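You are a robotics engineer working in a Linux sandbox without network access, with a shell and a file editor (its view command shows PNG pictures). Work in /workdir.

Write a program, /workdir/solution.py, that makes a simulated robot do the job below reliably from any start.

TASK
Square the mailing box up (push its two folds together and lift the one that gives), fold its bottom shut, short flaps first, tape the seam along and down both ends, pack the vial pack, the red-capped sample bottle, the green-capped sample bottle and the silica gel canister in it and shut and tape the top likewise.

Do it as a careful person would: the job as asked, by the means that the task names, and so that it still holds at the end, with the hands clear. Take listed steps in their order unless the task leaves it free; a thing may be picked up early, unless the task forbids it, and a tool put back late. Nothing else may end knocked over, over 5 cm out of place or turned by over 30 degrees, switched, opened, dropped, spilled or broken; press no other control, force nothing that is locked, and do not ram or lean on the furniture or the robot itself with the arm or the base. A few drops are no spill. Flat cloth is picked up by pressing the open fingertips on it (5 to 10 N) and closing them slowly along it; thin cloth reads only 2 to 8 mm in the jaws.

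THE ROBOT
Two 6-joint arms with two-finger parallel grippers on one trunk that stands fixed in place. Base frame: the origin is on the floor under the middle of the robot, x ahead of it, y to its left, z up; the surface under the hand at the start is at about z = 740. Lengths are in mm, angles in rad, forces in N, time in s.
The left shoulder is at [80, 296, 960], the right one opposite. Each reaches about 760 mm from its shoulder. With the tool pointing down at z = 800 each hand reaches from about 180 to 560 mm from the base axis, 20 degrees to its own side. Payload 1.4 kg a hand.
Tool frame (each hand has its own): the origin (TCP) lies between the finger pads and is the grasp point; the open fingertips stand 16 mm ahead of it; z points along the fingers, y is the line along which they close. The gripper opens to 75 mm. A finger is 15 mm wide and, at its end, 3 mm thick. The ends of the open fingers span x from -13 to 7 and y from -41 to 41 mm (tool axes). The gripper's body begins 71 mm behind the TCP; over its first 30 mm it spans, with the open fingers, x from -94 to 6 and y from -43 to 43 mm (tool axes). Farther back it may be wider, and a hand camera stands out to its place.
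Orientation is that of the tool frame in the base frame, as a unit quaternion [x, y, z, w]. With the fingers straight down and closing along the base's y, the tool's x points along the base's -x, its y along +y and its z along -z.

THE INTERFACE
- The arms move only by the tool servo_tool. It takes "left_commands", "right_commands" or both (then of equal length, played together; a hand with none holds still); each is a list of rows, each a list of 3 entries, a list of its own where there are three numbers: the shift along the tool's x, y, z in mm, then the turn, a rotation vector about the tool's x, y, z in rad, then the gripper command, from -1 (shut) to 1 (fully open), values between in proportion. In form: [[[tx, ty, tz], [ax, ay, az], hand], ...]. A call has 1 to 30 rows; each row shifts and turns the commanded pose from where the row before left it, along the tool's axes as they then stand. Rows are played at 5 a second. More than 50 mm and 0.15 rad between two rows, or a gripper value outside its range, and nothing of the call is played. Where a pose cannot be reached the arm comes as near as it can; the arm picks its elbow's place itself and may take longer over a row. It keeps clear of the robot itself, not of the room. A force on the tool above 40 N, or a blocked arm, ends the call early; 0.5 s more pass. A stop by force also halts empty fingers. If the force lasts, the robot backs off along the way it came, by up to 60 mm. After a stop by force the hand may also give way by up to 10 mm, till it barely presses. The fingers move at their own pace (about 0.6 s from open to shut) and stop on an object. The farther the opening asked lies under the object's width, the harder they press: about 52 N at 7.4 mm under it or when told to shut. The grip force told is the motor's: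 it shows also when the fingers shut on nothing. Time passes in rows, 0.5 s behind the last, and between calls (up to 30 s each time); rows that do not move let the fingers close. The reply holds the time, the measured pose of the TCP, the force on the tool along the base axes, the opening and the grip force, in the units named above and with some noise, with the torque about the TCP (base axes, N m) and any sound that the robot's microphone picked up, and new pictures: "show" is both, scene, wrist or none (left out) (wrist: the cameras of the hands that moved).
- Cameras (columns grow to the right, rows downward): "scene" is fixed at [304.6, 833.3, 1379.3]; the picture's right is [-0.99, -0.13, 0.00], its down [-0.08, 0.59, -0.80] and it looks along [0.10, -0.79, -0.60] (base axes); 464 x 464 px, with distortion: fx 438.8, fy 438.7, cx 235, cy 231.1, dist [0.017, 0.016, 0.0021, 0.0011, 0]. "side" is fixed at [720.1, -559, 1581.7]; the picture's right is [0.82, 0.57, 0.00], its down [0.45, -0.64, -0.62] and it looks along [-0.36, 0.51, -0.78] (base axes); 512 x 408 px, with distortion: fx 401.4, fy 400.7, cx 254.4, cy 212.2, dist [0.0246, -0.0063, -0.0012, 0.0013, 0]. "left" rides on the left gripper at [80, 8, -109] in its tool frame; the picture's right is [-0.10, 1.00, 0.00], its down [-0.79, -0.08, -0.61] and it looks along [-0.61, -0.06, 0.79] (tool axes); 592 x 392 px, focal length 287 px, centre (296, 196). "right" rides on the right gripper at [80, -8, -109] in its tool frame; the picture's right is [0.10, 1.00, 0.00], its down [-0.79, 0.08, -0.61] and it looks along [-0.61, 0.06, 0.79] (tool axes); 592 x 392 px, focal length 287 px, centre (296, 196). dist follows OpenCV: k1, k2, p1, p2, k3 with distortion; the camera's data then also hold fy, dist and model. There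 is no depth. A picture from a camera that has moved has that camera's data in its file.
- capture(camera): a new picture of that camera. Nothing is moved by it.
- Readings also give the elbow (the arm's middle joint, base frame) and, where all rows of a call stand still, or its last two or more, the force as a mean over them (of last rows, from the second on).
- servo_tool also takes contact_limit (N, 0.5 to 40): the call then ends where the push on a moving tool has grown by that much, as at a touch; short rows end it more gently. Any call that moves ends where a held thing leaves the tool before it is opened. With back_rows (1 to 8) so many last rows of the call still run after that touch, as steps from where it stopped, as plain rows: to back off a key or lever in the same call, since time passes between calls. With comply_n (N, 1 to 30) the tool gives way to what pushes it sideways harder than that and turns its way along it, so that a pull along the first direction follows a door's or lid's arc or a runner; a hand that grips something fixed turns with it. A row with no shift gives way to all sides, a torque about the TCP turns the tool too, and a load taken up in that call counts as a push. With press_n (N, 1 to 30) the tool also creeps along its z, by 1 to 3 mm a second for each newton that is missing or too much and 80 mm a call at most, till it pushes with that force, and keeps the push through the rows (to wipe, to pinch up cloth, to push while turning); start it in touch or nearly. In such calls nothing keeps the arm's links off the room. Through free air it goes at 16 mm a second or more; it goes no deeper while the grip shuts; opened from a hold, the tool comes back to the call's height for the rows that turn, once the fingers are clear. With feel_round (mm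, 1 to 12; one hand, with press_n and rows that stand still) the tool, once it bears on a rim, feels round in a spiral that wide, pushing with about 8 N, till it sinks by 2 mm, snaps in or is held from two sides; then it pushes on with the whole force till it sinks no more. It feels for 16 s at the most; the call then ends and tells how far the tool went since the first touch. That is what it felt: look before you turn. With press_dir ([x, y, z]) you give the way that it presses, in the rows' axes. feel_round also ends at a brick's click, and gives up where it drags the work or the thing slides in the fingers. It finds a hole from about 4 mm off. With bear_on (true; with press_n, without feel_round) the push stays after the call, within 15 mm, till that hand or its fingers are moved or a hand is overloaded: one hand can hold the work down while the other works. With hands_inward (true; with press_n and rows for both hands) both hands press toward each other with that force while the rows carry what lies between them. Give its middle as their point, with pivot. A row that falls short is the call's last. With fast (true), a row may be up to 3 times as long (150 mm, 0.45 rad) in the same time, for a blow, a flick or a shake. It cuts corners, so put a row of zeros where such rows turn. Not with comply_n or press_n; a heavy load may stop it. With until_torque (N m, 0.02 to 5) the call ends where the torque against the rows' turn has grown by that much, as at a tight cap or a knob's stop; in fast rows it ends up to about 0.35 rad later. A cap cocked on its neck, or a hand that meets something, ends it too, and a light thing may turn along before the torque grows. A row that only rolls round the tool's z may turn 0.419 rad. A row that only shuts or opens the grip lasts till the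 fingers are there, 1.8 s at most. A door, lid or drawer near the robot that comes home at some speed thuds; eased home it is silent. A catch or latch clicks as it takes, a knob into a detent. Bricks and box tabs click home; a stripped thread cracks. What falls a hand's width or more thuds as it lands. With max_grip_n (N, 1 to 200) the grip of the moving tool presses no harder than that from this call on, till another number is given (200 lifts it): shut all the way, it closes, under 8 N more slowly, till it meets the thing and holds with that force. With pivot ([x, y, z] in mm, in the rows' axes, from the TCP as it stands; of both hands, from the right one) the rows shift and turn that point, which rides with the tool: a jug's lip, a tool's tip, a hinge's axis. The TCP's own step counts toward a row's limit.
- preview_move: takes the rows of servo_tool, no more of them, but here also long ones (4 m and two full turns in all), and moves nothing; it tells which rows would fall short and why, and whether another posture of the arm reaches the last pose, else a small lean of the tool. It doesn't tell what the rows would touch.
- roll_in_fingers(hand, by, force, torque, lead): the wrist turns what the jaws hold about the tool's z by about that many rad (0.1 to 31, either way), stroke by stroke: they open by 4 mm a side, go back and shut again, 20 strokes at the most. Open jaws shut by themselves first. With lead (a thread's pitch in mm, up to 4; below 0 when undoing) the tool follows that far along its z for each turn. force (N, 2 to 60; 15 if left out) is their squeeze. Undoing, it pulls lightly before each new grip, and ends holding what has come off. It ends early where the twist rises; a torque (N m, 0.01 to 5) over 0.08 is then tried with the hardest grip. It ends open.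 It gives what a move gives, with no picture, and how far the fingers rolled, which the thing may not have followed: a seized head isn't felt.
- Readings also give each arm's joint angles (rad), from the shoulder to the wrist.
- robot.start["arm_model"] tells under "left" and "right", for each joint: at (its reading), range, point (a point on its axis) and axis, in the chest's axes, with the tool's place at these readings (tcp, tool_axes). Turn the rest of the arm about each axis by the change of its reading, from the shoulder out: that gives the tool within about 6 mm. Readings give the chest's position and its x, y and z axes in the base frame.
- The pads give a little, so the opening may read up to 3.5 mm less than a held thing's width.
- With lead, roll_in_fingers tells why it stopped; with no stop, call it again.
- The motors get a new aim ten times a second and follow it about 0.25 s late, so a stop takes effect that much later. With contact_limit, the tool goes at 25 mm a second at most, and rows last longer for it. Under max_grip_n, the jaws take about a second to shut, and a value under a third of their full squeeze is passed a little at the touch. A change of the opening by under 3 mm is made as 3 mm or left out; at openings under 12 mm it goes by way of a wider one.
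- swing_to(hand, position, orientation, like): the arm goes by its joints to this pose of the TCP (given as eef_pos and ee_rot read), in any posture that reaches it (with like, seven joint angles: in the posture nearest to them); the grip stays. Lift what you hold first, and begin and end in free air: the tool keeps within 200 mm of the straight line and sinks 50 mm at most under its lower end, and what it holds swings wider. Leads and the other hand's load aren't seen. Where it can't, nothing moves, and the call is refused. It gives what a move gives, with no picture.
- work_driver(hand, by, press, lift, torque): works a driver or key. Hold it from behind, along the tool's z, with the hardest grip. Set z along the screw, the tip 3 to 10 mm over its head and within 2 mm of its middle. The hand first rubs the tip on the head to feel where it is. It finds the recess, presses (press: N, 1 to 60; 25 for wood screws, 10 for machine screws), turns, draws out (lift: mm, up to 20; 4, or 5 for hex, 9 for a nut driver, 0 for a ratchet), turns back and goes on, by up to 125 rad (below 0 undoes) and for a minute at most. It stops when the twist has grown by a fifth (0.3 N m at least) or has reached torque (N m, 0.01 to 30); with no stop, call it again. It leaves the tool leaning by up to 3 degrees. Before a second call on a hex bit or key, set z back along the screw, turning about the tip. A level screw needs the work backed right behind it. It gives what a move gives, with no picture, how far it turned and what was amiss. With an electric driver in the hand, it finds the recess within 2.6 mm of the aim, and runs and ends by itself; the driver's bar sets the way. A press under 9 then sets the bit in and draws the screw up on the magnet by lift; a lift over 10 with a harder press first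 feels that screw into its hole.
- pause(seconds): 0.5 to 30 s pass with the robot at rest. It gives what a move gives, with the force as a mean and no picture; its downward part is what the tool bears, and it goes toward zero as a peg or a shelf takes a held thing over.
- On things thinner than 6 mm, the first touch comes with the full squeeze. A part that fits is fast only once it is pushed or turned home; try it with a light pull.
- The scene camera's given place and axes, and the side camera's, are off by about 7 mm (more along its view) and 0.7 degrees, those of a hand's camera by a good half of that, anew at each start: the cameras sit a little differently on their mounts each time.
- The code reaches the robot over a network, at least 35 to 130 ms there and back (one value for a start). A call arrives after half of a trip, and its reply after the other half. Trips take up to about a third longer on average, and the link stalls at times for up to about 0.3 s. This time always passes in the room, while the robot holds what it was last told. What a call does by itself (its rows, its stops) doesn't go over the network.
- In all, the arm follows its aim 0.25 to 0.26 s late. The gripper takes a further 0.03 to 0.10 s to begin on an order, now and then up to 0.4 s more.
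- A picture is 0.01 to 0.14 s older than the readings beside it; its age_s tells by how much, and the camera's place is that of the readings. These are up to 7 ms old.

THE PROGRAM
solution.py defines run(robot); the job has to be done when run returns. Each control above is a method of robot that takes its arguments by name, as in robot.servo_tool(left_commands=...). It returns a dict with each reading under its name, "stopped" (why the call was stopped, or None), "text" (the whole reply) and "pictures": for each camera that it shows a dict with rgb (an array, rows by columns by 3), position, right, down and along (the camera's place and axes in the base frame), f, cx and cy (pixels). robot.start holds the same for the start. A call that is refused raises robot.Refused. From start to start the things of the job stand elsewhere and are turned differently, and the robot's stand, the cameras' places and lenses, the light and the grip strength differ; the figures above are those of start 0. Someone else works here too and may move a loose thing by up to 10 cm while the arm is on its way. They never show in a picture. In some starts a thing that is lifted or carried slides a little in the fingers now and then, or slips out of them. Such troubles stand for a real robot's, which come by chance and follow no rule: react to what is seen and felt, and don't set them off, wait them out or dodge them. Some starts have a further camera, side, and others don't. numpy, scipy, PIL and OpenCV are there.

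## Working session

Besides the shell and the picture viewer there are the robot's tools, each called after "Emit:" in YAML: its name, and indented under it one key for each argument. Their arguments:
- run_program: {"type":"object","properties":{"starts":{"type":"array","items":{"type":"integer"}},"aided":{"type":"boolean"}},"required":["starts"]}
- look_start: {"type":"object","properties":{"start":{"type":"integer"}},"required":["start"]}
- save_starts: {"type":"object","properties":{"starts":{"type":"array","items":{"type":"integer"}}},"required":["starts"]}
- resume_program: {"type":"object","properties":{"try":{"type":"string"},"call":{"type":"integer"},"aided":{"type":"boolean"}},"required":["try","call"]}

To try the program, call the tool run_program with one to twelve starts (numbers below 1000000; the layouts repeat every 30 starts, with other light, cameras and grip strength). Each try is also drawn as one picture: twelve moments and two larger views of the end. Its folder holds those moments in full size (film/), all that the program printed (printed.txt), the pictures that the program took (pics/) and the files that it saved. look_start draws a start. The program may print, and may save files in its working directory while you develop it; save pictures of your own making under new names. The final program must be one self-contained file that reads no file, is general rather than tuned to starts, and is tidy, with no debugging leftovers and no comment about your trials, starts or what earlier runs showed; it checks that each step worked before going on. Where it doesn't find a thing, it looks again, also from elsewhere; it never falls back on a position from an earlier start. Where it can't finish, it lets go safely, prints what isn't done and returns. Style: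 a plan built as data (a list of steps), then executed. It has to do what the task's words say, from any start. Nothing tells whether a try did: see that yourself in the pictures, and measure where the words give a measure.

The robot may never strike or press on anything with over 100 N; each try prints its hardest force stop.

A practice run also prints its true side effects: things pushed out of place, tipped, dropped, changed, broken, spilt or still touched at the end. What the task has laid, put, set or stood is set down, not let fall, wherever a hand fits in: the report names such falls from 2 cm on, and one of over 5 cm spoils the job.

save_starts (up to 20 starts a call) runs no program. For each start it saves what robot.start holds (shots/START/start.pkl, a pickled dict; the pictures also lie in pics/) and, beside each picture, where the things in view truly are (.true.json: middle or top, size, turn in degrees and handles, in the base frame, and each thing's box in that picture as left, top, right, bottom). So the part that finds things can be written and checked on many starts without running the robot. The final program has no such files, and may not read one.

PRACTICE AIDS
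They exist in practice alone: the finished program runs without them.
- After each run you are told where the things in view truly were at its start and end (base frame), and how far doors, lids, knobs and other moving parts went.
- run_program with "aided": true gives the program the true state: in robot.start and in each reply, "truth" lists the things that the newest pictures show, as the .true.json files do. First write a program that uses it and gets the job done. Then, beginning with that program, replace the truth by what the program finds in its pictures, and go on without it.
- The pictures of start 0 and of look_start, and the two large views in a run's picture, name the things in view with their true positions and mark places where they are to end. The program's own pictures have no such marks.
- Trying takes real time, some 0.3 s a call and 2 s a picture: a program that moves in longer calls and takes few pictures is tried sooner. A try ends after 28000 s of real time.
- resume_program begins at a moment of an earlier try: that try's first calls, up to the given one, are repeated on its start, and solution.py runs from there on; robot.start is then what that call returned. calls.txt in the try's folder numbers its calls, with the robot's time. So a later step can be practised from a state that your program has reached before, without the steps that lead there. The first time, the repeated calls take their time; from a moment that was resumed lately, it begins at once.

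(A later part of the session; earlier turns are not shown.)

```bash
cd /workdir; cat src/i_flaps.py src/k_pack.py src/z_plan.py src/dev.py
```

```text
# ---------------------------------------------------------------- folding the flaps

CREASING_PLACE = (vec(437, -152, TABLE), 114)
TAPING_PLACES = {"bottom": (vec(430, -105, TABLE), 130), "top": (vec(420, -140, TABLE), 122)}
FAR, NEAR = 0, 2
CREASE = 152


def with_flaps(box, angles):
    """The box with some of its upper flaps at new angles."""
    flaps = box.flaps.copy()
    flaps[1, list(angles)] = list(angles.values())
    return replace(box, flaps=flaps)


def stands_up(views, box, side):
    """Whether the pictures show card, outside the box's outline, where that upper flap would be if it were not folded."""
    outlines = [cv2.dilate(view.silhouette(box.corners())[0], np.ones((7, 7))).astype(np.float32) for view in views]

    def evidence(angle):
        corners, total = with_flaps(box, {side: angle}).corners()[8 + side], 0
        points = np.linspace(np.linspace(corners[0], corners[1], 8), np.linspace(corners[4], corners[5], 8), 14).reshape(-1, 3)
        for view, outline in zip(views, outlines):
            pixels = view.project(points)
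            total += ((2 * view.sample(view.tan, pixels) - 1) * view.sees(points) * (1 - view.sample(outline, pixels))).sum()
        return total

    return max(map(evidence, (0, 15, 30, 45))) > 12


def fold_short_flaps(job):
    """Both hands fold a short flap each, keeping pace so that the box stays put, and crease it far down into the box."""
    rig = job.rig
    if norm(level(job.box.middle - BOTTOM_PLACE)) > 40 or abs(azimuth(job.box.frame[:3, 0]) - FOLDING_ANGLE) > 9:
        carry_box(job, FAR, BOTTOM_PLACE, FOLDING_ANGLE)
        let_flap_go(job, FAR, job.box.flaps[1, FAR])

    def way(hand, angle):
        return Z * cos(angle) - SIDE[hand] * X * sin(angle)

    def at(hand, angle, force=0.0, gap=0.0, out=0.0):
        inward, face = -SIDE[hand] * X, way(hand, angle - 90)
        lean, radius = np.interp(angle, (0, 45, 90, 135, 170), (12, 24, 38, 28, 4)), np.interp(angle, (70, 135), (67, 60))
        twist = np.interp(angle, (0, 45, 90, 135), (10, 5, -10, -5)) * (hand == "right")
        gap += 2 + (FLAP - radius) * np.tan(np.radians(max(0, 43 - lean - angle)))
        return on_box(job, -LONG / 2 * inward - 4 * Z + (radius + out) * way(hand, angle) + gap * face,
                      turn(face, twist) @ axes(inward * sin(lean) - Z * cos(lean), -inward),
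                      vec(np.interp(angle + lean, (80, 100), (-13, 7)), 0, 16), 0.2, -force * face)

    def folded(hand):
        return min(range(-10, 171, 2), key=lambda angle: norm(at(hand, angle).tool[:3, 3] - rig.point(hand)))

    def slipped(hand, angle):
        """How far the fingertip has slid toward the flap's hinge."""
        return (at(hand, angle).tool[:3, 3] - rig.point(hand)) @ job.box.frame[:3, :3] @ way(hand, angle)

    rig.travel(**{hand: at(hand, 0, 0, 35, 25) for hand in HANDS})
    rig.move(pace=12, **{hand: at(hand, 0, 0, 12) for hand in HANDS})
    aim, angles, forces, outs = 0, dict.fromkeys(HANDS, 0), dict.fromkeys(HANDS, 2.0), dict.fromkeys(HANDS, 0.0)
    for _ in range(26):
        rig.move(pace=8, hold=1, **{hand: at(hand, aim, forces[hand], out=outs[hand]) for hand in HANDS})
        for hand in HANDS:
            angles[hand] = folded(hand)
            forces[hand] = np.clip(forces[hand] + 0.18 * (aim - angles[hand]), 1, 14)
            outs[hand] = np.clip(outs[hand] + 0.6 * slipped(hand, angles[hand]), -8, 16)
        if min(angles.values()) > 84 or max(slipped(hand, angles[hand]) for hand in HANDS) > 32:
            break
        aim = min(angles.values()) + 13
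    tell(f"n{_} {angles}")
    if min(angles.values()) > 84:
        rig.move(pace=10, hold=2, **{hand: [at(hand, angle, 4) for angle in np.linspace(105, CREASE, 5)] for hand in HANDS})
        rig.pause(10)
        angles = {hand: folded(hand) for hand in HANDS}
    tell(f"reached {angles}")
    rig.move(pace=12, **{hand: [at(hand, angle, 0, 3) for angle in np.linspace(angles[hand], min(75, angles[hand]), 6)]
                         + [at(hand, min(50, angles[hand] - 20), 0, 10, 30)] for hand in HANDS})
    overlook(job, *HANDS)
    job.box = with_flaps(job.box, {1: 92, 3: 92})
    views = inspect(job, looseness(20, 8, 5, upper=(8, 0, 8, 0)))
    if min(angles.values()) < CREASE - 12 or any(stands_up(views, job.box, side) for side in (1, 3)):
        raise Trouble("a short flap did not go all the way down")


def flap_pinch(job, side, angle, back=0.0, press=0.0, up=0.0, grip=None):
    """The left hand's hold on the end of a long flap that stands at that angle."""
    inward = Y if side == FAR else -Y
    roll, lead = (turn(cross(Z, inward), a) for a in (angle, angle + 5 * (press > 0)))
    point = -SHORT / 2 * inward + roll @ vec(109, 0, 52) + up * Z
    return on_box(job, point, lead @ axes(-X * cos(19) - Z * sin(19), -Z), back * Z, grip, -press * Z)


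def pinch_long_flap(job, side):
    rig, angle = job.rig, job.box.flaps[1, side]
    rig.travel(left=flap_pinch(job, side, angle, 65, up=45, grip=0.0))
    rig.move(left=flap_pinch(job, side, angle, 55))
    rig.settle(left=flap_pinch(job, side, angle))
    pinch_card(job)


def let_flap_go(job, side, angle):
    job.rig.set_grip("left", -0.4)
    job.rig.move(pace=12, left=[flap_pinch(job, side, angle, 60), flap_pinch(job, side, angle, 65, up=60)])
    overlook(job, "left")
    job.box = with_flaps(job.box, {side: angle})
    look(job, looseness(15, 6, 5, upper=(12, 0, 12, 0)))


def carry_box(job, side, place, angle):
    """Pinches a long flap and carries the box by it to a new place, just clear of the table. The hand keeps its hold."""
    pinch_long_flap(job, side)
    start, first, path = job.box.middle, azimuth(job.box.frame[:3, 0]), []
    for part, up in ((0, 4), (0.25, 4), (0.5, 4), (0.75, 4), (1, 4), (1, 0)):
        job.box = upright_box(start + (place - start) * part, first + (angle - first) * part, job.box.flaps)
        path.append(flap_pinch(job, side, job.box.flaps[1, side], up=up))
    job.rig.move(pace=12, swing=3.5, hold=2, left=path)
    look(job, looseness(15, 8, 5, upper=(6, 0, 6, 0)), ("right",))


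def fold_long_flap(job, side, place, angle):
    """Takes the box to where the hand has room, rolls a long flap down over the short ones and creases it. It springs back half way."""
    rig = job.rig
    carry_box(job, side, place, angle)
    first = job.box.flaps[1, side]
    job.shapes += [with_flaps(job.box, {side: a}) for a in (first, 23, 46)]
    rig.move(pace=8, swing=4.5, hold=1, left=[flap_pinch(job, side, a, press=7) for a in np.linspace(first, 78, 6)])
    rig.pause(10)
    tell("rolled")
    rig.move(pace=10, hold=1, left=[flap_pinch(job, side, 60, press=3), flap_pinch(job, side, 46, press=1)])
    let_flap_go(job, side, 46)
    if job.box.flaps[1, side] < 33:
        raise Trouble("a long flap has not folded")


# ---------------------------------------------------------------- packing

FLOOR = TABLE + 7
Berth = namedtuple("Berth", "along across roll pitch", defaults=(0, 0))
Berth.__doc__ = "A place of the tool in the box. Roll leans the fingers toward the far wall, pitch toward the other hand's end."
BERTHS = {VIALS.name: (Berth(0, -22, 14), Berth(0, -46, 14)),
          RED.name: (Berth(19, 18), Berth(20, -10)),
          GREEN.name: (Berth(-12, 37), Berth(18, 35)),
          CANISTER.name: (Berth(-37, 16, 0, 15), Berth(-18, 13, 0, 8))}


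def in_box(job, hand, berth, height):
    """The tool pointing down into the box and closing across it. The canister's berth lies where its hand has room."""
    frame, mirror = lid(job.box), np.sign(job.things[CANISTER.name][1, 3])
    rotation = frame[:3, :3] @ turn(X, -berth.roll) @ axes(-Z, SIDE[hand] * X) @ turn(Y, -berth.pitch)
    return pose(level(carry(frame, vec(mirror * berth.along, berth.across, 0)), FLOOR + height), rotation)


def lies_inside(job, hand, kind):
    """Looks into the box for the thing, from one place after another."""
    for across in (0, -30, 30):
        job.rig.travel(**{hand: above(job, hand, in_box(job, hand, Berth(0, across), 0), 215, OPEN)})
        place = spot(kind, [job.rig.view(hand)], job.box.middle, 130)
        if place is not None and (np.abs(carry(inverse(lid(job.box)), place[:3, 3])[:2]) < vec(LONG, SHORT) / 2).all():
            tell(f"inside {across} {carry(inverse(lid(job.box)), place[:3, 3])[:2]}")
            return True
    return False


def lower_in(job, hand, kind):
    """Brings the thing down where there is room, moves it over to its berth and stands it there."""
    rig, height = job.rig, pick(job, hand, kind)
    entry, berth = (in_box(job, hand, b, height * cos(b.roll + b.pitch) + GRASP_WIDTH[kind.name] / 2 * sin(b.roll + b.pitch))
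                    for b in BERTHS[kind.name])
    rig.move(**{hand: above(job, hand, rig.tool(hand), 110)})
    rig.travel(pace=30, **{hand: above(job, hand, entry, 215)})
    check_hold(job, hand, kind)
    rig.move(pace=15, **{hand: [above(job, hand, entry, up) for up in (170, 130, 95)]})
    rig.settle(**{hand: above(job, hand, entry, 75)})
    rig.move(pace=10, **{hand: [above(job, hand, entry, up) for up in (40, 12)]})
    rig.move(pace=6, **{hand: Goal(shifted(berth, 10 * Z))})
    rig.settle(**{hand: Goal(shifted(berth, 7 * Z))})
    rig.move_on(hand, shifted(berth, 7 * Z), shifted(berth, -2 * Z), 5)
    release(job, hand, 14)
    rig.move(pace=12, **{hand: Goal(shifted(berth, (106 - height) * Z))})
    rig.move(pace=15, **{hand: [above(job, hand, in_box(job, hand, Berth(0, 0), 0), up) for up in (140, 180, 215)]})


def pack(job, kind):
    """Stands the thing near the middle of the box, where the short flaps will pass it."""
    hand = nearest_hands(job.things[kind.name])[0]
    if not (job.attempt and lies_inside(job, hand, kind)):
        if grasp_pose(job, hand, kind, job.things[kind.name])[1] < LEAST_ROOM:
            set_aside(job, kind)
        hand = nearest_hands(job.things[kind.name])[0]
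        lower_in(job, hand, kind)
        if not lies_inside(job, hand, kind):
            raise Trouble(f"the {kind.name} is not to be seen in the box")
    job.packed.add(kind.name)
    overlook(job, hand)
    look(job, looseness(15, 6, 3, upper=[5] * 4))
    itell(job)


# ---------------------------------------------------------------- the plan

Step = namedtuple("Step", "name act arguments tries", defaults=((), 4))


def shutting(end):
    return [Step(f"{end}: fold the short flaps", fold_short_flaps),
            Step(f"{end}: fold the far long flap", fold_long_flap, (FAR, *CREASING_PLACE)),
            Step(f"{end}: fold the near long flap", fold_long_flap, (NEAR, *TAPING_PLACES[end])),
            Step(f"{end}: tape the seam", tape_seam, tries=3)]


PLAN = [
    Step("find the box and the things", survey),
    *[Step(f"make room: {kind.name}", make_room, (kind,), 7) for kind in ITEMS],
    Step("slide the flat box into reach", place_flat_box),
    Step("lay the tape gun ready", lay_gun_ready),
    Step("square the box up", square_up),
    Step("stand it bottom up", stand_up, (BOTTOM_PLACE,)),
    *shutting("bottom"),
    Step("tip it onto its side", tip_over),
    Step("stand it on its bottom", stand_up, (PACKING_PLACE,)),
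    *[Step(f"pack the {kind.name}", pack, (kind,), 7) for kind in ITEMS],
    *shutting("top"),
    Step("put the tape gun back", put_gun_back),
]


def let_go(job):
    """Takes the hands clear, the right one first as the left may be steadying the box, and puts back what they still hold."""
    rig = job.rig
    rig.pause(1)
    for hand in HANDS[::-1]:
        if rig.width(hand) < 8:
            job.loads.pop(hand, None)
        tool = rig.tool(hand)
        with suppress(Trouble):
            if hand not in job.loads:
                rig.move(hold=2, **{hand: Goal(tool, opening(rig.width(hand) + 20))})
                tool = tool @ pose(-45 * Z)
            rise = max(0, 1040 - tool[2, 3])
            rig.move(pace=15, **{hand: [above(job, hand, tool, part * rise) for part in (0, 0.33, 0.67, 1)]})
    for hand, (kind, tool) in list(job.loads.items()):
        if kind is GUN:
            rig.travel(pace=25, right=bearing_gun(job, HALFWAY @ job.gun_in_hand))
            lay_gun(job, job.things[GUN.name])
        else:
            rig.travel(pace=30, **{hand: above(job, hand, tool, 220)})
            set_down(job, hand, kind, tool)
    rig.held = rig.held[:0]
    overlook(job, *HANDS)


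def perform(job, step):
    """Tries a step till it has worked. Before each new try the hands let go and the box is looked for afresh."""
    job.shapes = [job.box] if job.box else []
    for job.attempt in range(step.tries):
        try:
            if job.attempt:
                let_go(job)
                if job.box:
                    look(job, looseness(30, 12, 8, upper=(12, 0, 12, 0)))
            step.act(job, *step.arguments)
            return True
        except Trouble as trouble:
            print(f"{step.name}: {trouble}")
    return False


def execute(job, steps):
    for number, step in enumerate(steps):
        if not perform(job, step):
            with suppress(Trouble):
                let_go(job)
            print("Not done:", "; ".join(step.name for step in steps[number:]))
            return
    print("The box is packed, shut and taped.")


def run(robot):
    execute(Job(robot), PLAN)


# ================= DEV =================
import pickle, base64, time, traceback
np.set_printoptions(precision=1,suppress=True,linewidth=220)
LOG=[]; SNAP=[]; TR={}; VIEWS=[]; BASE=0; RESUME=None; ONLY=None; UPTO=None; FITS=[]
def _pack(o):
    if isinstance(o,Spy): return {'__spy':1}
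    if isinstance(o,tuple) and hasattr(o,'_fields'): return {'__nt':type(o).__name__,'v':[_pack(x) for x in o]}
    if isinstance(o,set): return set(o)
    if isinstance(o,Kind): return {'__k':o.name}
    if isinstance(o,dict) and 'rgb' in o: return dict(o,rgb=None,__shape=o['rgb'].shape)
    if isinstance(o,dict): return {k:_pack(v) for k,v in o.items() if k not in(('pictures','truth','arm_model') if 'text' in o else ())}
    if isinstance(o,(list,tuple)): return type(o)(_pack(x) for x in o)
    if hasattr(o,'__dict__') and type(o).__name__ in globals(): return {'__c':type(o).__name__,'v':_pack(o.__dict__)}
    return o
def _unpack(o,spy):
    if isinstance(o,dict):
        if '__spy' in o: return spy
        if '__k' in o: return [k for k in (*ITEMS,GUN) if k.name==o['__k']][0]
        if '__shape' in o: return dict(o,rgb=np.zeros(o['__shape'],np.uint8))
        if '__nt' in o: return globals()[o['__nt']](*[_unpack(x,spy) for x in o['v']])
        if '__c' in o:
            x=object.__new__(globals()[o['__c']]); x.__dict__.update(_unpack(o['v'],spy)); return x
        return {k:_unpack(v,spy) for k,v in o.items()}
    if isinstance(o,(list,tuple)): return type(o)(_unpack(x,spy) for x in o)
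    return o
class Spy:
    def __init__(s,r): s._r=r; s.start=r.start; s.Refused=r.Refused; s._take('start',r.start)
    def _take(s,n,r):
        LOG.append((n,{k:v for k,v in r.items() if k not in('pictures','arm_model')},JOB and dict(JOB.rig.aim)))
        for t in r.get('truth') or []: TR[t['name'].replace('mailing box ','')]=dict(t,at=len(LOG))
        if r.get('stopped'): print('  !stop',BASE+len(LOG)-1,r['stopped'][:150])
    def __getattr__(s,n):
        def f(**k):
            try: r=getattr(s._r,n)(**k)
            except s.Refused: LOG.append((n,{},None)); raise
            s._take(n,r); return r
        return f
JOB=None
_view=Rig.view
def _v(self,name):
    v=_view(self,name); v.no=BASE+len(LOG)-1; VIEWS.append((v.no,name,v.reading,self.reply.get(name+'_width'),v.balls,self.eyes.errors.copy())); return v
Rig.view=_v
_fit=Eyes.fit
def _f(self,views,box,loose,*a,**k):
    r=_fit(self,views,box,loose,*a,**k); FITS.append(([getattr(v,'no',0) for v in views],_pack(box),loose,_pack(r.box),r.share,r.counts)); return r
Eyes.fit=_f
def sh(n): return ''.join(w[0] for w in n.split())
def truebox():
    """true frame origin and long axis from the newest truth"""
    m=TR.get('mailing box'); k=max((TR[n] for n in('back wall','left wall','right wall') if n in TR),key=lambda t:t['at'],default=None)
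    if not m or not k: return None
    fl=max((TR[n] for n in('front bottom flap','front top flap','back bottom flap','back top flap') if n in TR),key=lambda t:t['at'])
    z=-vec(*k['axis']) if 0 else vec(*k['axis']); x=heading(m['yaw']) if abs(fl['axis'][2])<.05 else vec(*fl['axis']); return vec(*m['centre']),x,z
def T(tag='',cams=None):
    if JOB is None: return
    for c in (JOB.rig.fixed if cams is None else cams): JOB.rig.view(c)
    tell(tag)
def tell(tag=''):
    b=JOB.box; o=''; t=truebox() if TR else None
    if b is not None:
        o=f"box {b.frame[:3,3].round()} az{azimuth(b.frame[:3,0]):.0f} sh{b.shear:.0f} fl{b.flaps[1].round()}"
        if t:
            w=b.corners()[:4].mean(1)[[0,2]]; e=min((t[0]-x for x in w),key=norm); o+=f" err{e.round()} {wrap(azimuth(t[1])-azimuth(b.frame[:3,0]),180):.1f}"
    print(f"[{BASE+len(LOG)-1} t{JOB.rig.reply['time_s']:.0f}] {tag}",o,' '.join(f"{sh(n)}={t['now']:.0f}" for n,t in TR.items() if 'now' in t and abs(t['now'])>3 and n not in('right wall','back wall')))
def truelid():
    t=truebox(); b=JOB.box
    if not t: return lid(b)
    x=level(t[1]); x=unit(x)*np.sign(x@b.frame[:3,0]); n=cross(Z,x); c=t[0]-86.75*n*np.sign((t[0]-b.middle)@n)
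    ws=[vec(*TR[k]['centre']) for k in('left wall','right wall') if k in TR and TR[k]['at']==TR['mailing box']['at']]
    if ws: c=c+x*np.mean([(w-c)@x-121.75*np.sign((w-c)@x) for w in ws])
    return pose(c+50.5*Z,axes(Z,x))
def gtrue(job):
    from scipy.optimize import least_squares
    t=TR['blue tape gun']; c=vec(*t['centre']); v=vec(*t['handles'][0])-c; G0=gun_pose(job)[:3,:3]
    def res(w):
        G=turn(w)@G0; hz=np.hypot(*G[:2,0])
        return np.r_[(G@vec(-94,-16.8,0)-v)/.5,(np.degrees(np.arccos(G[2,2]))-t['tilt'])/.4,wrap(azimuth(G[:,0])-t['yaw'])*hz/.4,w/3]
    G=turn(least_squares(res,np.zeros(3)+.01).x)@G0; return pose(c+G@vec(35,7.5,-29),G)
GT=[0]
def gtell(job,cmd,roller):
    h=''.join(l[7] for e in LOG[GT[0]:] for l in e[1].get('text','').split('\n') if l.startswith('heard')); GT[0]=len(LOG); o=''
    if 'blue tape gun' in TR:
        g=inverse(truelid())@gtrue(job); o=f"{carry(g,ROLLER).round()} l{np.degrees(np.arctan2(-g[0,0],-g[2,0])):.0f} sk{g[0,2]*57:.0f} ti{g[2,2]*57:.0f}"
    if VERB: print(' ',*[f'{c:.0f}' for c in cmd],roller.round(),o,h)
VERB=True
def itell(job):
    if TR: f=inverse(truelid()); print('   ',[(k.name[0],carry(f,vec(*TR[k.name]['centre'])).round(),TR[k.name].get('tilt')) for k in ITEMS if k.name in TR and k.name in job.packed])
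def run(robot):
    global JOB
    spy=Spy(robot); first=0; t0=time.time()
    if RESUME: name,st,tr=pickle.loads(base64.b64decode(RESUME)); JOB=_unpack(st,spy); TR.update({k:dict(v,at=0) for k,v in tr.items()}); first=[s.name for s in PLAN].index(name) if name else 0; JOB.rig.eyes.arms=JOB.rig.arms; JOB.__dict__.update({k:v for k,v in dict(packed=set(),loads={},shapes=[]).items() if k not in JOB.__dict__})
    else: JOB=Job(spy)
    steps=PLAN[first:]
    if UPTO: steps=steps[:[UPTO in s.name for s in steps].index(True)+1]
    def wrapstep(s):
        def act(job,*a):
            SNAP.append((BASE+len(LOG)-1,s.name,_pack(job),dict(TR)))
            r=s.act(job,*a); tell(s.name[:22]); return r
        return s._replace(act=act)
    try:
        if ONLY: globals()[ONLY](JOB)
        else: execute(JOB,[wrapstep(s) for s in steps])
        SNAP.append((BASE+len(LOG)-1,PLAN[first+len(steps)].name if first+len(steps)<len(PLAN) and not ONLY else None,_pack(JOB),dict(TR)))
    except Exception: print(traceback.format_exc()[-900:])
    finally: pickle.dump(dict(log=LOG,snap=SNAP,views=VIEWS,fits=FITS,base=BASE),open('log.pkl','wb')); print('real',round(time.time()-t0),'s',len(VIEWS),'pics')
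_out=[]
import builtins
def print(*a,**k):
    l=' '.join(map(str,a)); open('dev.txt','a').write(l+'\n')
    if not l.startswith((' ','[')) or l.startswith('  !'): builtins.print(l[:260])
```

```bash
cd /workdir; cat src/j_tape.py; cat tmp/dv.py
```

```text
# ---------------------------------------------------------------- the tape gun

HANDLE, ROLLER, GUN_MIDDLE = vec(-100, -24.5, 29), vec(106.5, -58, 31), vec(-15, -12.5, 24)
GUN_WEIGHT = 4.6
TAPING_GRASP = pose(HANDLE + 3 * X, axes(-Z, X))
ROLL_RIMS = ((55.0, 1), (39.5, -1))
HALFWAY = pose(vec(450, -450, 1080), turn(Z, 20) @ turn(Y, -60) @ DOWN)


def gun_pose(job):
    return job.rig.tool("right") @ job.gun_in_hand


def bearing_gun(job, gun, force=NONE):
    """The goal that has the gun in that pose, bears its weight and pushes with its roller."""
    roller, weight = carry(gun, ROLLER), GUN_WEIGHT * Z
    return Goal(gun @ inverse(job.gun_in_hand), None, force + weight, roller, cross(carry(gun, GUN_MIDDLE) - roller, weight) / 1000)


def gun_above(job, place, height):
    return bearing_gun(job, above(job, "right", place @ inverse(job.gun_in_hand), height).tool @ job.gun_in_hand)


def measure_gun(job, on_table=False):
    """Fits the rims of the roll of tape to the hand's own picture. On the table the gun lies level; in the air it may tilt."""
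    rig, view = job.rig, job.rig.view("right")
    gun, ways = gun_pose(job), np.array([heading(angle) for angle in range(110, 251, 2)])
    rims = np.vstack([ways * radius + GUN.height * Z for radius, _ in ROLL_RIMS])
    outward = np.vstack([ways * sign for _, sign in ROLL_RIMS])
    freedoms = np.eye(6)[[0, 1, 2 if on_table else 4]]
    if on_table:
        gun = gun @ pose(HANDLE) @ pose(NONE, turn(Y, np.degrees(gun[2, 0]))) @ pose(-HANDLE)

    def moved(twist):
        return gun @ pose(HANDLE) @ nudge(twist) @ pose(-HANDLE)

    for reach in (60, 40, 20, 10, 5, 4):
        pixels = view.project(carry(gun, rims))
        normals = view.project(carry(gun, rims + outward)) - pixels
        normals /= np.linalg.norm(normals, axis=1, keepdims=True)
        offsets = view.find_edges(pixels, normals, reach)
        found = np.isfinite(offsets) & (pixels[:, 1] > 5)
        if found.sum() < 25:
            raise Trouble("the gun does not sit in the hand as it should")
        rates = np.array([((view.project(carry(moved(f * 0.01), rims)) - pixels) * normals).sum(1) / 0.01 for f in freedoms]).T
        gun = moved(np.linalg.lstsq(rates[found], offsets[found], rcond=None)[0] @ freedoms)
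    job.gun_in_hand = inverse(rig.tool("right")) @ gun


def take_gun(job, grasp):
    rig = job.rig
    tool = take(job, "right", GUN, lambda place: place @ grasp, HARD)
    job.gun_in_hand = inverse(rig.tool("right")) @ shifted(rig.tool("right") @ inverse(grasp), (tool[2, 3] - rig.point("right")[2]) * Z)
    if grasp is TAPING_GRASP:
        measure_gun(job, on_table=True)
    rig.held = np.c_[carry(job.gun_in_hand, GUN_BALLS[:, :3]), GUN_BALLS[:, 3]]
    rig.move(pace=12, right=[gun_above(job, job.things[GUN.name], height) for height in (25, 100)])


def lay_gun(job, place):
    rig = job.rig
    rig.travel(pace=25, right=gun_above(job, place, 100))
    check_hold(job, "right", GUN)
    rig.move(pace=15, right=gun_above(job, place, 30))
    rig.settle(right=gun_above(job, place, 14))
    tool = place @ inverse(job.gun_in_hand)
    rig.move(pace=6, hold=1, right=[bearing_gun(job, place), Goal(tool)])
    release(job, "right", 38)
    job.things[GUN.name], job.gun_in_hand, rig.held = place, None, rig.held[:0]
    rig.move(pace=20, right=[above(job, "right", tool, 50), above(job, "right", tool, 150)])


def move_gun(job, target):
    """Carries the gun to the target and sees that it lies there."""
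    rig = job.rig
    grasps = [pose(HANDLE - 5 * X, turn(Y, -lean) @ DOWN) for lean in (0, 10, 20, 30, 40)]
    take_gun(job, max(grasps, key=lambda g: min(6, *[rig.slack("right", Goal(p @ g)) for p in (job.things[GUN.name], target)])))
    if job.gun_home is None:
        job.gun_home = job.things[GUN.name]
    lay_gun(job, target)
    rig.set_grip("right", OPEN)
    job.things[GUN.name] = find(job, GUN, [rig.view("right")], target[:3, 3])
    miss = gap_between(target, job.things[GUN.name])
    tell(f"gun miss {miss}")
    if norm(miss[:3]) > 25 or norm(miss[3:]) > 12:
        raise Trouble("the gun does not lie where it should")


def lay_gun_ready(job):
    """Lays the gun where the hand can take it the way round that taping needs."""
    move_gun(job, GUN_REST)


def put_gun_back(job):
    move_gun(job, job.gun_home)
    overlook(job, *HANDS)


# ---------------------------------------------------------------- taping
# Places are in the axes of the box's top. The tape runs up the far end (-x), along the seam and down the near end.

TAPE_DRAG, TAPE_CONTRAST = 1.5, 0.12
FAR_END = ((-62, -40, 2), (-62, -40, 4.5), (-46, -40, 4.5), (-30, -40, 4.5), (-14, -40, 4))
FIRST_HALF = ((-108, -32, 5), (-95, -22, 7), (-78, -12, 8), (-60, -5, 9))
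SECOND_HALF = ((-30, 0, 8), (0, 5, 8), (30, 10, 8), (58, 10, 8), (82, 15, 8), (100, 35, 7), (108, 55, 6), (112, 68, 4))
NEAR_END = ((12, 74, 3), (16, 74, 5.5), (27, 74, 5.5), (38, 74, 5.5), (51, 62, 5.5), (64, 62, 5.5))


def roll_to(job, point, lean, force=NONE, pace=8):
    """Leads the gun's roller to a point on the line of the seam, and returns where on that line it got to."""
    frame, attitude = lid(job.box), axes(Y, -X * sin(lean) - Z * cos(lean))
    gun = frame @ pose(point + (job.lane + job.trim[0]) * Y, turn(job.trim[1:]) @ attitude) @ pose(-ROLLER)
    goal = bearing_gun(job, gun, frame[:3, :3] @ force)
    if pace:
        job.rig.move(pace=pace, swing=3.5 * pace / 8, hold=2, right=goal)
    else:
        job.rig.travel(pace=30, right=goal)
    reached = inverse(frame) @ gun_pose(job)
    roller, most = carry(reached, ROLLER), vec(25, 8, 8, 8)
    job.trim = np.clip(job.trim - 0.5 * np.r_[roller[1] - job.lane, rotvec(reached[:3, :3] @ attitude.T)], -most, most)
    gtell(job, (point[0], point[2], lean, force[0], force[2]), roller)
    return roller * (X + Z)


def roll_along(job, at, normal, stages):
    """Rolls over one face, through stages (place, lean, push). Each push is counted from where the roller was found to bear."""
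    ahead = cross(Y, normal)
    for place, lean, push in stages:
        at = roll_to(job, place * ahead + (at @ normal) * normal, lean, TAPE_DRAG * ahead - push * normal)
    return at


def round_edge(job, at, normal, lean, push):
    """Creeps on until the roller sinks in beyond the face's edge."""
    ahead = cross(Y, normal)
    for creep in range(8, 56, 4):
        now = roll_to(job, at + creep * ahead, lean, TAPE_DRAG * ahead - push * normal)
        if (at - now) @ normal > 8:
            return now
    raise Trouble("the roller does not get round the edge")


def rips(job):
    """How often the tape has been heard to come off the roll since it last parted."""
    return " ".join(job.rig.heard).split("snap")[-1].count("rip")


def line_up(job):
    """Sights along the seam with the hand that holds the flaps, and moves the gun's lane so that the roller lies on it."""
    view, frame = job.rig.view("left"), lid(job.box)
    roller, across = carry(inverse(frame) @ gun_pose(job), ROLLER), np.arange(-50, 50.1, 0.5)

    def profiles(image, places):
        return view.sample(image, view.project(carry(frame, places[:, None] + across[:, None] * Y)))

    places = np.linspace(vec(-70, 0, 2), vec(20, 0, 2), 19)
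    red = profiles(view.colour[..., 0], places)
    darkness = (cv2.blur(red, (15, 1)) - red) * (np.abs(across) < 17)

    def evidence(line):
        offsets = line[0] + line[1] * places[:, 0]
        return sum(np.interp(offset, across, row) for offset, row in zip(offsets, darkness)) - (offsets ** 2).mean() - 2e4 * line[1] ** 2

    middle, slope = max(((m, s) for m in np.arange(-14, 14.1, 0.5) for s in np.arange(-0.06, 0.061, 0.005)), key=evidence)
    orange = profiles(view.tape(), np.linspace(vec(roller[0], 0, roller[2] - 8), vec(roller[0], 0, roller[2] + 22), 16)).mean(0)
    window = np.convolve(orange - 0.3, np.ones(96), "same")
    if window.max() < 15:
        raise Trouble("the roller is not in sight")
    job.lane = roller[1] - across[window > window.max() - 0.5].mean() + middle + slope * -LONG / 2
    tell(f"lane {job.lane:.1f} seam {middle} {slope:.3f} roller {across[window > window.max() - 0.5].mean():.1f} {window.max():.0f}")


def seam_hold(job, along, force, up=0.0, lean=28):
    """The left hand's open fingers hold both long flaps down."""
    return on_box(job, vec(along, 0, 2 + up), axes(-X * sin(lean) - Z * cos(lean), X), vec(7, 0, 16), OPEN, -force * Z)


def edge_hold(job, force, up=0.0):
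    """The left hand's shut fingers hold the box down beside the tape's lane."""
    way = heading(-50)
    return on_box(job, vec(95, -68, 2 + up), axes(-way * sin(45) - Z * cos(45), -way), vec(-7, 0, 16), SHUT, -force * Z)


def tape_contrast(views, frame, place, normal):
    """How much a place on the seam's line differs in colour from the card beside it; None where no view shows it."""
    points, contrasts = carry(frame, place + vec(-12, 12, -46, 46)[:, None] * Y), []
    for view in views:
        if view.sees(points).all() and unit(view.frame[:3, 3] - points[0]) @ frame[:3, :3] @ normal > 0.2:
            red, green, blue = view.sample(view.colour, view.project(points)).T + 3
            contrasts.append(norm(np.log([red / blue, red / green]) @ vec(1, 1, -1, -1)) / 2)
    return max(contrasts, default=None)


def check_tape(job):
    """Looks at the seam and the near end. On the far end, which no hand can face, the tape was heard to take."""
    overlook(job, "right")
    job.rig.travel(left=gazing("left", vec(220, 220, 1130), carry(lid(job.box), vec(70, 0, -50))))
    views, frame = inspect(job, looseness(15, 8, 5, upper=(8, 0, 8, 0))), lid(job.box)
    if job.box.flaps[1, [FAR, NEAR]].min() < 70:
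        raise Trouble("the flaps have sprung open")
    job.box = with_flaps(job.box, {FAR: 90, NEAR: 90})
    for name, normal, places in (("seam", Z, np.linspace(vec(-105, 0, 2), vec(105, 0, 2), 15)),
                                 ("near end", X, np.linspace(vec(123, 0, -14), vec(123, 0, -32), 3))):
        contrasts = [tape_contrast(views, frame, place, normal) for place in places]
        tell(f"{name} {[c and round(float(c), 2) for c in contrasts]}")
        if sum(contrast is not None and contrast < TAPE_CONTRAST for contrast in contrasts) > 1:
            raise Trouble(f"there is no tape on the {name}")


def tape_seam(job):
    rig = job.rig
    job.shapes += [with_flaps(job.box, {FAR: far, NEAR: near}) for far in (50, 90) for near in (50, 90)]
    if rig.slack("right", Goal(job.things[GUN.name] @ TAPING_GRASP)) < 3:
        lay_gun_ready(job)
    take_gun(job, TAPING_GRASP)
    rig.travel(pace=25, right=bearing_gun(job, HALFWAY @ job.gun_in_hand))
    rig.travel(left=seam_hold(job, 145, 0, 85, 40))
    rig.move(left=seam_hold(job, 45, 0, 75, 40))
    for up, force in ((30, 3), (10, 6), (0, 12), (0, 16)):
        rig.move(pace=8, hold=1, left=seam_hold(job, 45, force, up))
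    job.box, job.trim, job.lane = with_flaps(job.box, {FAR: 90, NEAR: 90}), np.zeros(4), 0.0
    tell("held")
    roll_to(job, vec(-185, 0, 30), -35, pace=0)
    measure_gun(job)
    roll_to(job, vec(-165, 0, 4), -40)
    line_up(job)
    for extra in (0, 1.5, 3):
        roll_to(job, vec(-162, 0, -62), -40, pace=16)
        roll_to(job, vec(-152, 0, -62), -40)
        rig.heard.clear()
        at = roll_along(job, vec(-136, 0, 0), -X, np.array(FAR_END) + vec(0, 0, extra))
        if rips(job) >= 2:
            break
        roll_to(job, vec(-160, 0, -14), -40)
    else:
        raise Trouble("the tape does not take on the far end")
    at = roll_along(job, round_edge(job, at, -X, -38, 3), Z, FIRST_HALF)
    rig.move(pace=12, left=[seam_hold(job, 45, 0), seam_hold(job, 65, 0, 45)])
    rig.travel(left=edge_hold(job, 0, 45))
    rig.move(pace=12, left=edge_hold(job, 0, 10))
    for force in (8, 16):
        rig.move(pace=10, hold=1, left=edge_hold(job, force))
    at = roll_along(job, at, Z, SECOND_HALF)
    at = roll_along(job, round_edge(job, at, Z, 72, 3.5), X, NEAR_END)
    rig.heard.clear()
    for lean in (50, 40, 34, 28, 20):
        at = roll_along(job, at, X, [(62, lean, 4)])
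        if "".join(rig.heard).endswith("snap"):
            break
    roll_to(job, vec(170, 0, -60), 25)
    roll_to(job, vec(175, 0, 50), 15, pace=16)
    roll_to(job, vec(0, 0, 90), 0, pace=24)
    rig.move(pace=15, left=[edge_hold(job, 0), edge_hold(job, 0, 90)])
    rig.travel(pace=25, right=bearing_gun(job, HALFWAY @ job.gun_in_hand))
    overlook(job, "left")
    measure_gun(job)
    lay_gun(job, GUN_REST)
    check_tape(job)


import pickle,json,glob,sys,time,os
for f in sorted(glob.glob('/workdir/src/?_*.py'))+['/workdir/src/dev.py']: exec(compile(open(f).read(),f,'exec'))
arms={h:Arm(h) for h in HANDS}
def rd(st,h): return pose(st[h+'_eef_pos'],Rotation.from_quat(st[h+'_ee_rot']).as_matrix())
def mkview(st,n,pic):
    balls=np.vstack([arms[h].balls(rd(st,h),st[h+'_width']) for h in HANDS if h!=n])
    v=View(n,pic,rd(st,n) if n in HANDS else None,balls)
    if n in HANDS: v.hide_gripper(st[n+'_width'])
    return v
def shot(s):
    st=pickle.load(open(f'/workdir/shots/{s}/start.pkl','rb')); T={}
    for f in glob.glob(f'/workdir/shots/{s}/pics/*.true.json'):
        for t in json.load(open(f))['things']: T[t['name'].replace('mailing box ','')]=t
    return st,T,[mkview(st,n,p) for n,p in st['pictures'].items()]
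def rundir(r):
    r,*s=str(r).split(':'); return glob.glob(f'/workdir/runs/{int(r):03d}_'+(f'start{s[0]}' if s else '*'))[0]
class Run:
    def __init__(s,r):
        s.d=rundir(r); s.__dict__.update(pickle.load(open(s.d+'/log.pkl','rb'))); s.V={v[0]:v for v in s.views}
        fs=sorted(f for f in glob.glob(s.d+'/pics/*.png') if '/000_' not in f); fs=fs[len(fs)-len(s.views):]; s.files=dict(zip(s.V,fs))
    def view(s,no,cal=True):
        _,name,reading,w,balls,err=s.V[no]; f=s.files[no]; assert name in f,(f,name); c=json.load(open(f[:-4]+'.json')); c['rgb']=cv2.imread(f)[...,::-1].copy()
        v=View(name,c,reading,balls); v.no=no
        if name in HANDS: v.hide_gripper(w)
        if cal: E=Eyes({h:Arm(h) for h in HANDS}); E.errors=err; v.frame=E.camera(v)
        return v
    def truth(s,upto=10**9):
        T={}
        for e in s.log[:upto-s.base+1]:
            for t in e[1].get('truth') or []: T[t['name'].replace('mailing box ','')]=t
        return T
    def job(s,k=-1):
        j=_unpack(s.snap[k][2],None); j.rig.eyes.arms=j.rig.arms; return j
def draw(v,box,k=2):
    im=cv2.resize(v.rgb,None,fx=k,fy=k,interpolation=cv2.INTER_CUBIC)
    c=box.corners() if isinstance(box,Box) else box; m,n,e=v.rim(c)
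    if len(m):
        px=v.project(m@c.reshape(-1,3)); o=v.find_edges(px,n,3)
        for p,x in zip(px,o): cv2.circle(im,tuple(((p+.5)*k-.5).round().astype(int)),max(1,k//2+1),(0,255,0) if abs(x)<1 else (255,255,0) if abs(x)<3 else (255,0,0),-1)
    return im
def mont(ims,cols,sc=1,out='/workdir/tmp/m.png'):
    h=max(i.shape[0] for i in ims); w=max(i.shape[1] for i in ims); W=np.zeros((h*((len(ims)+cols-1)//cols),w*cols,3),np.uint8)
    for k,i in enumerate(ims): W[k//cols*h:k//cols*h+i.shape[0],k%cols*w:k%cols*w+i.shape[1]]=i
    cv2.imwrite(out,cv2.resize(W,None,fx=sc,fy=sc,interpolation=cv2.INTER_AREA)[...,::-1])
def trueflat(T):
    m=T.get('mailing box')
    if m: return flat_box(vec(*m['centre'])+85*heading(m['yaw']),m['yaw'])
    k=T.get('back wall') or T['left wall']; a=azimuth(vec(*k['axis']))+90; return flat_box(vec(*k['centre'])+(-85 if 'back wall' in T else 120)*heading(a),a)
def clearance(a,b): return (np.linalg.norm(a[:,None,:3]-b[None,:,:3],axis=2)-a[:,None,3]-b[None,:,3]).min()
def ortho(v,c,yaw,z,W=120,H=120,s=2):
    a,b=np.meshgrid(np.arange(W*s)/s-W/2,H/2-np.arange(H*s)/s); P=level(c,z)+a[...,None]*heading(yaw)+b[...,None]*heading(yaw+90)
    return v.sample(v.rgb,v.project(P)).copy()
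def gridon(im,s=2,step=20):
    H,W=im.shape[:2]
    for x in range(-400,401,step):
        for y in range(-400,401,step): cv2.circle(im,(int(W/2+x*s),int(H/2+y*s)),2 if x==y==0 else 1,(0,255,0),-1)
    return im
print=builtins.print
```

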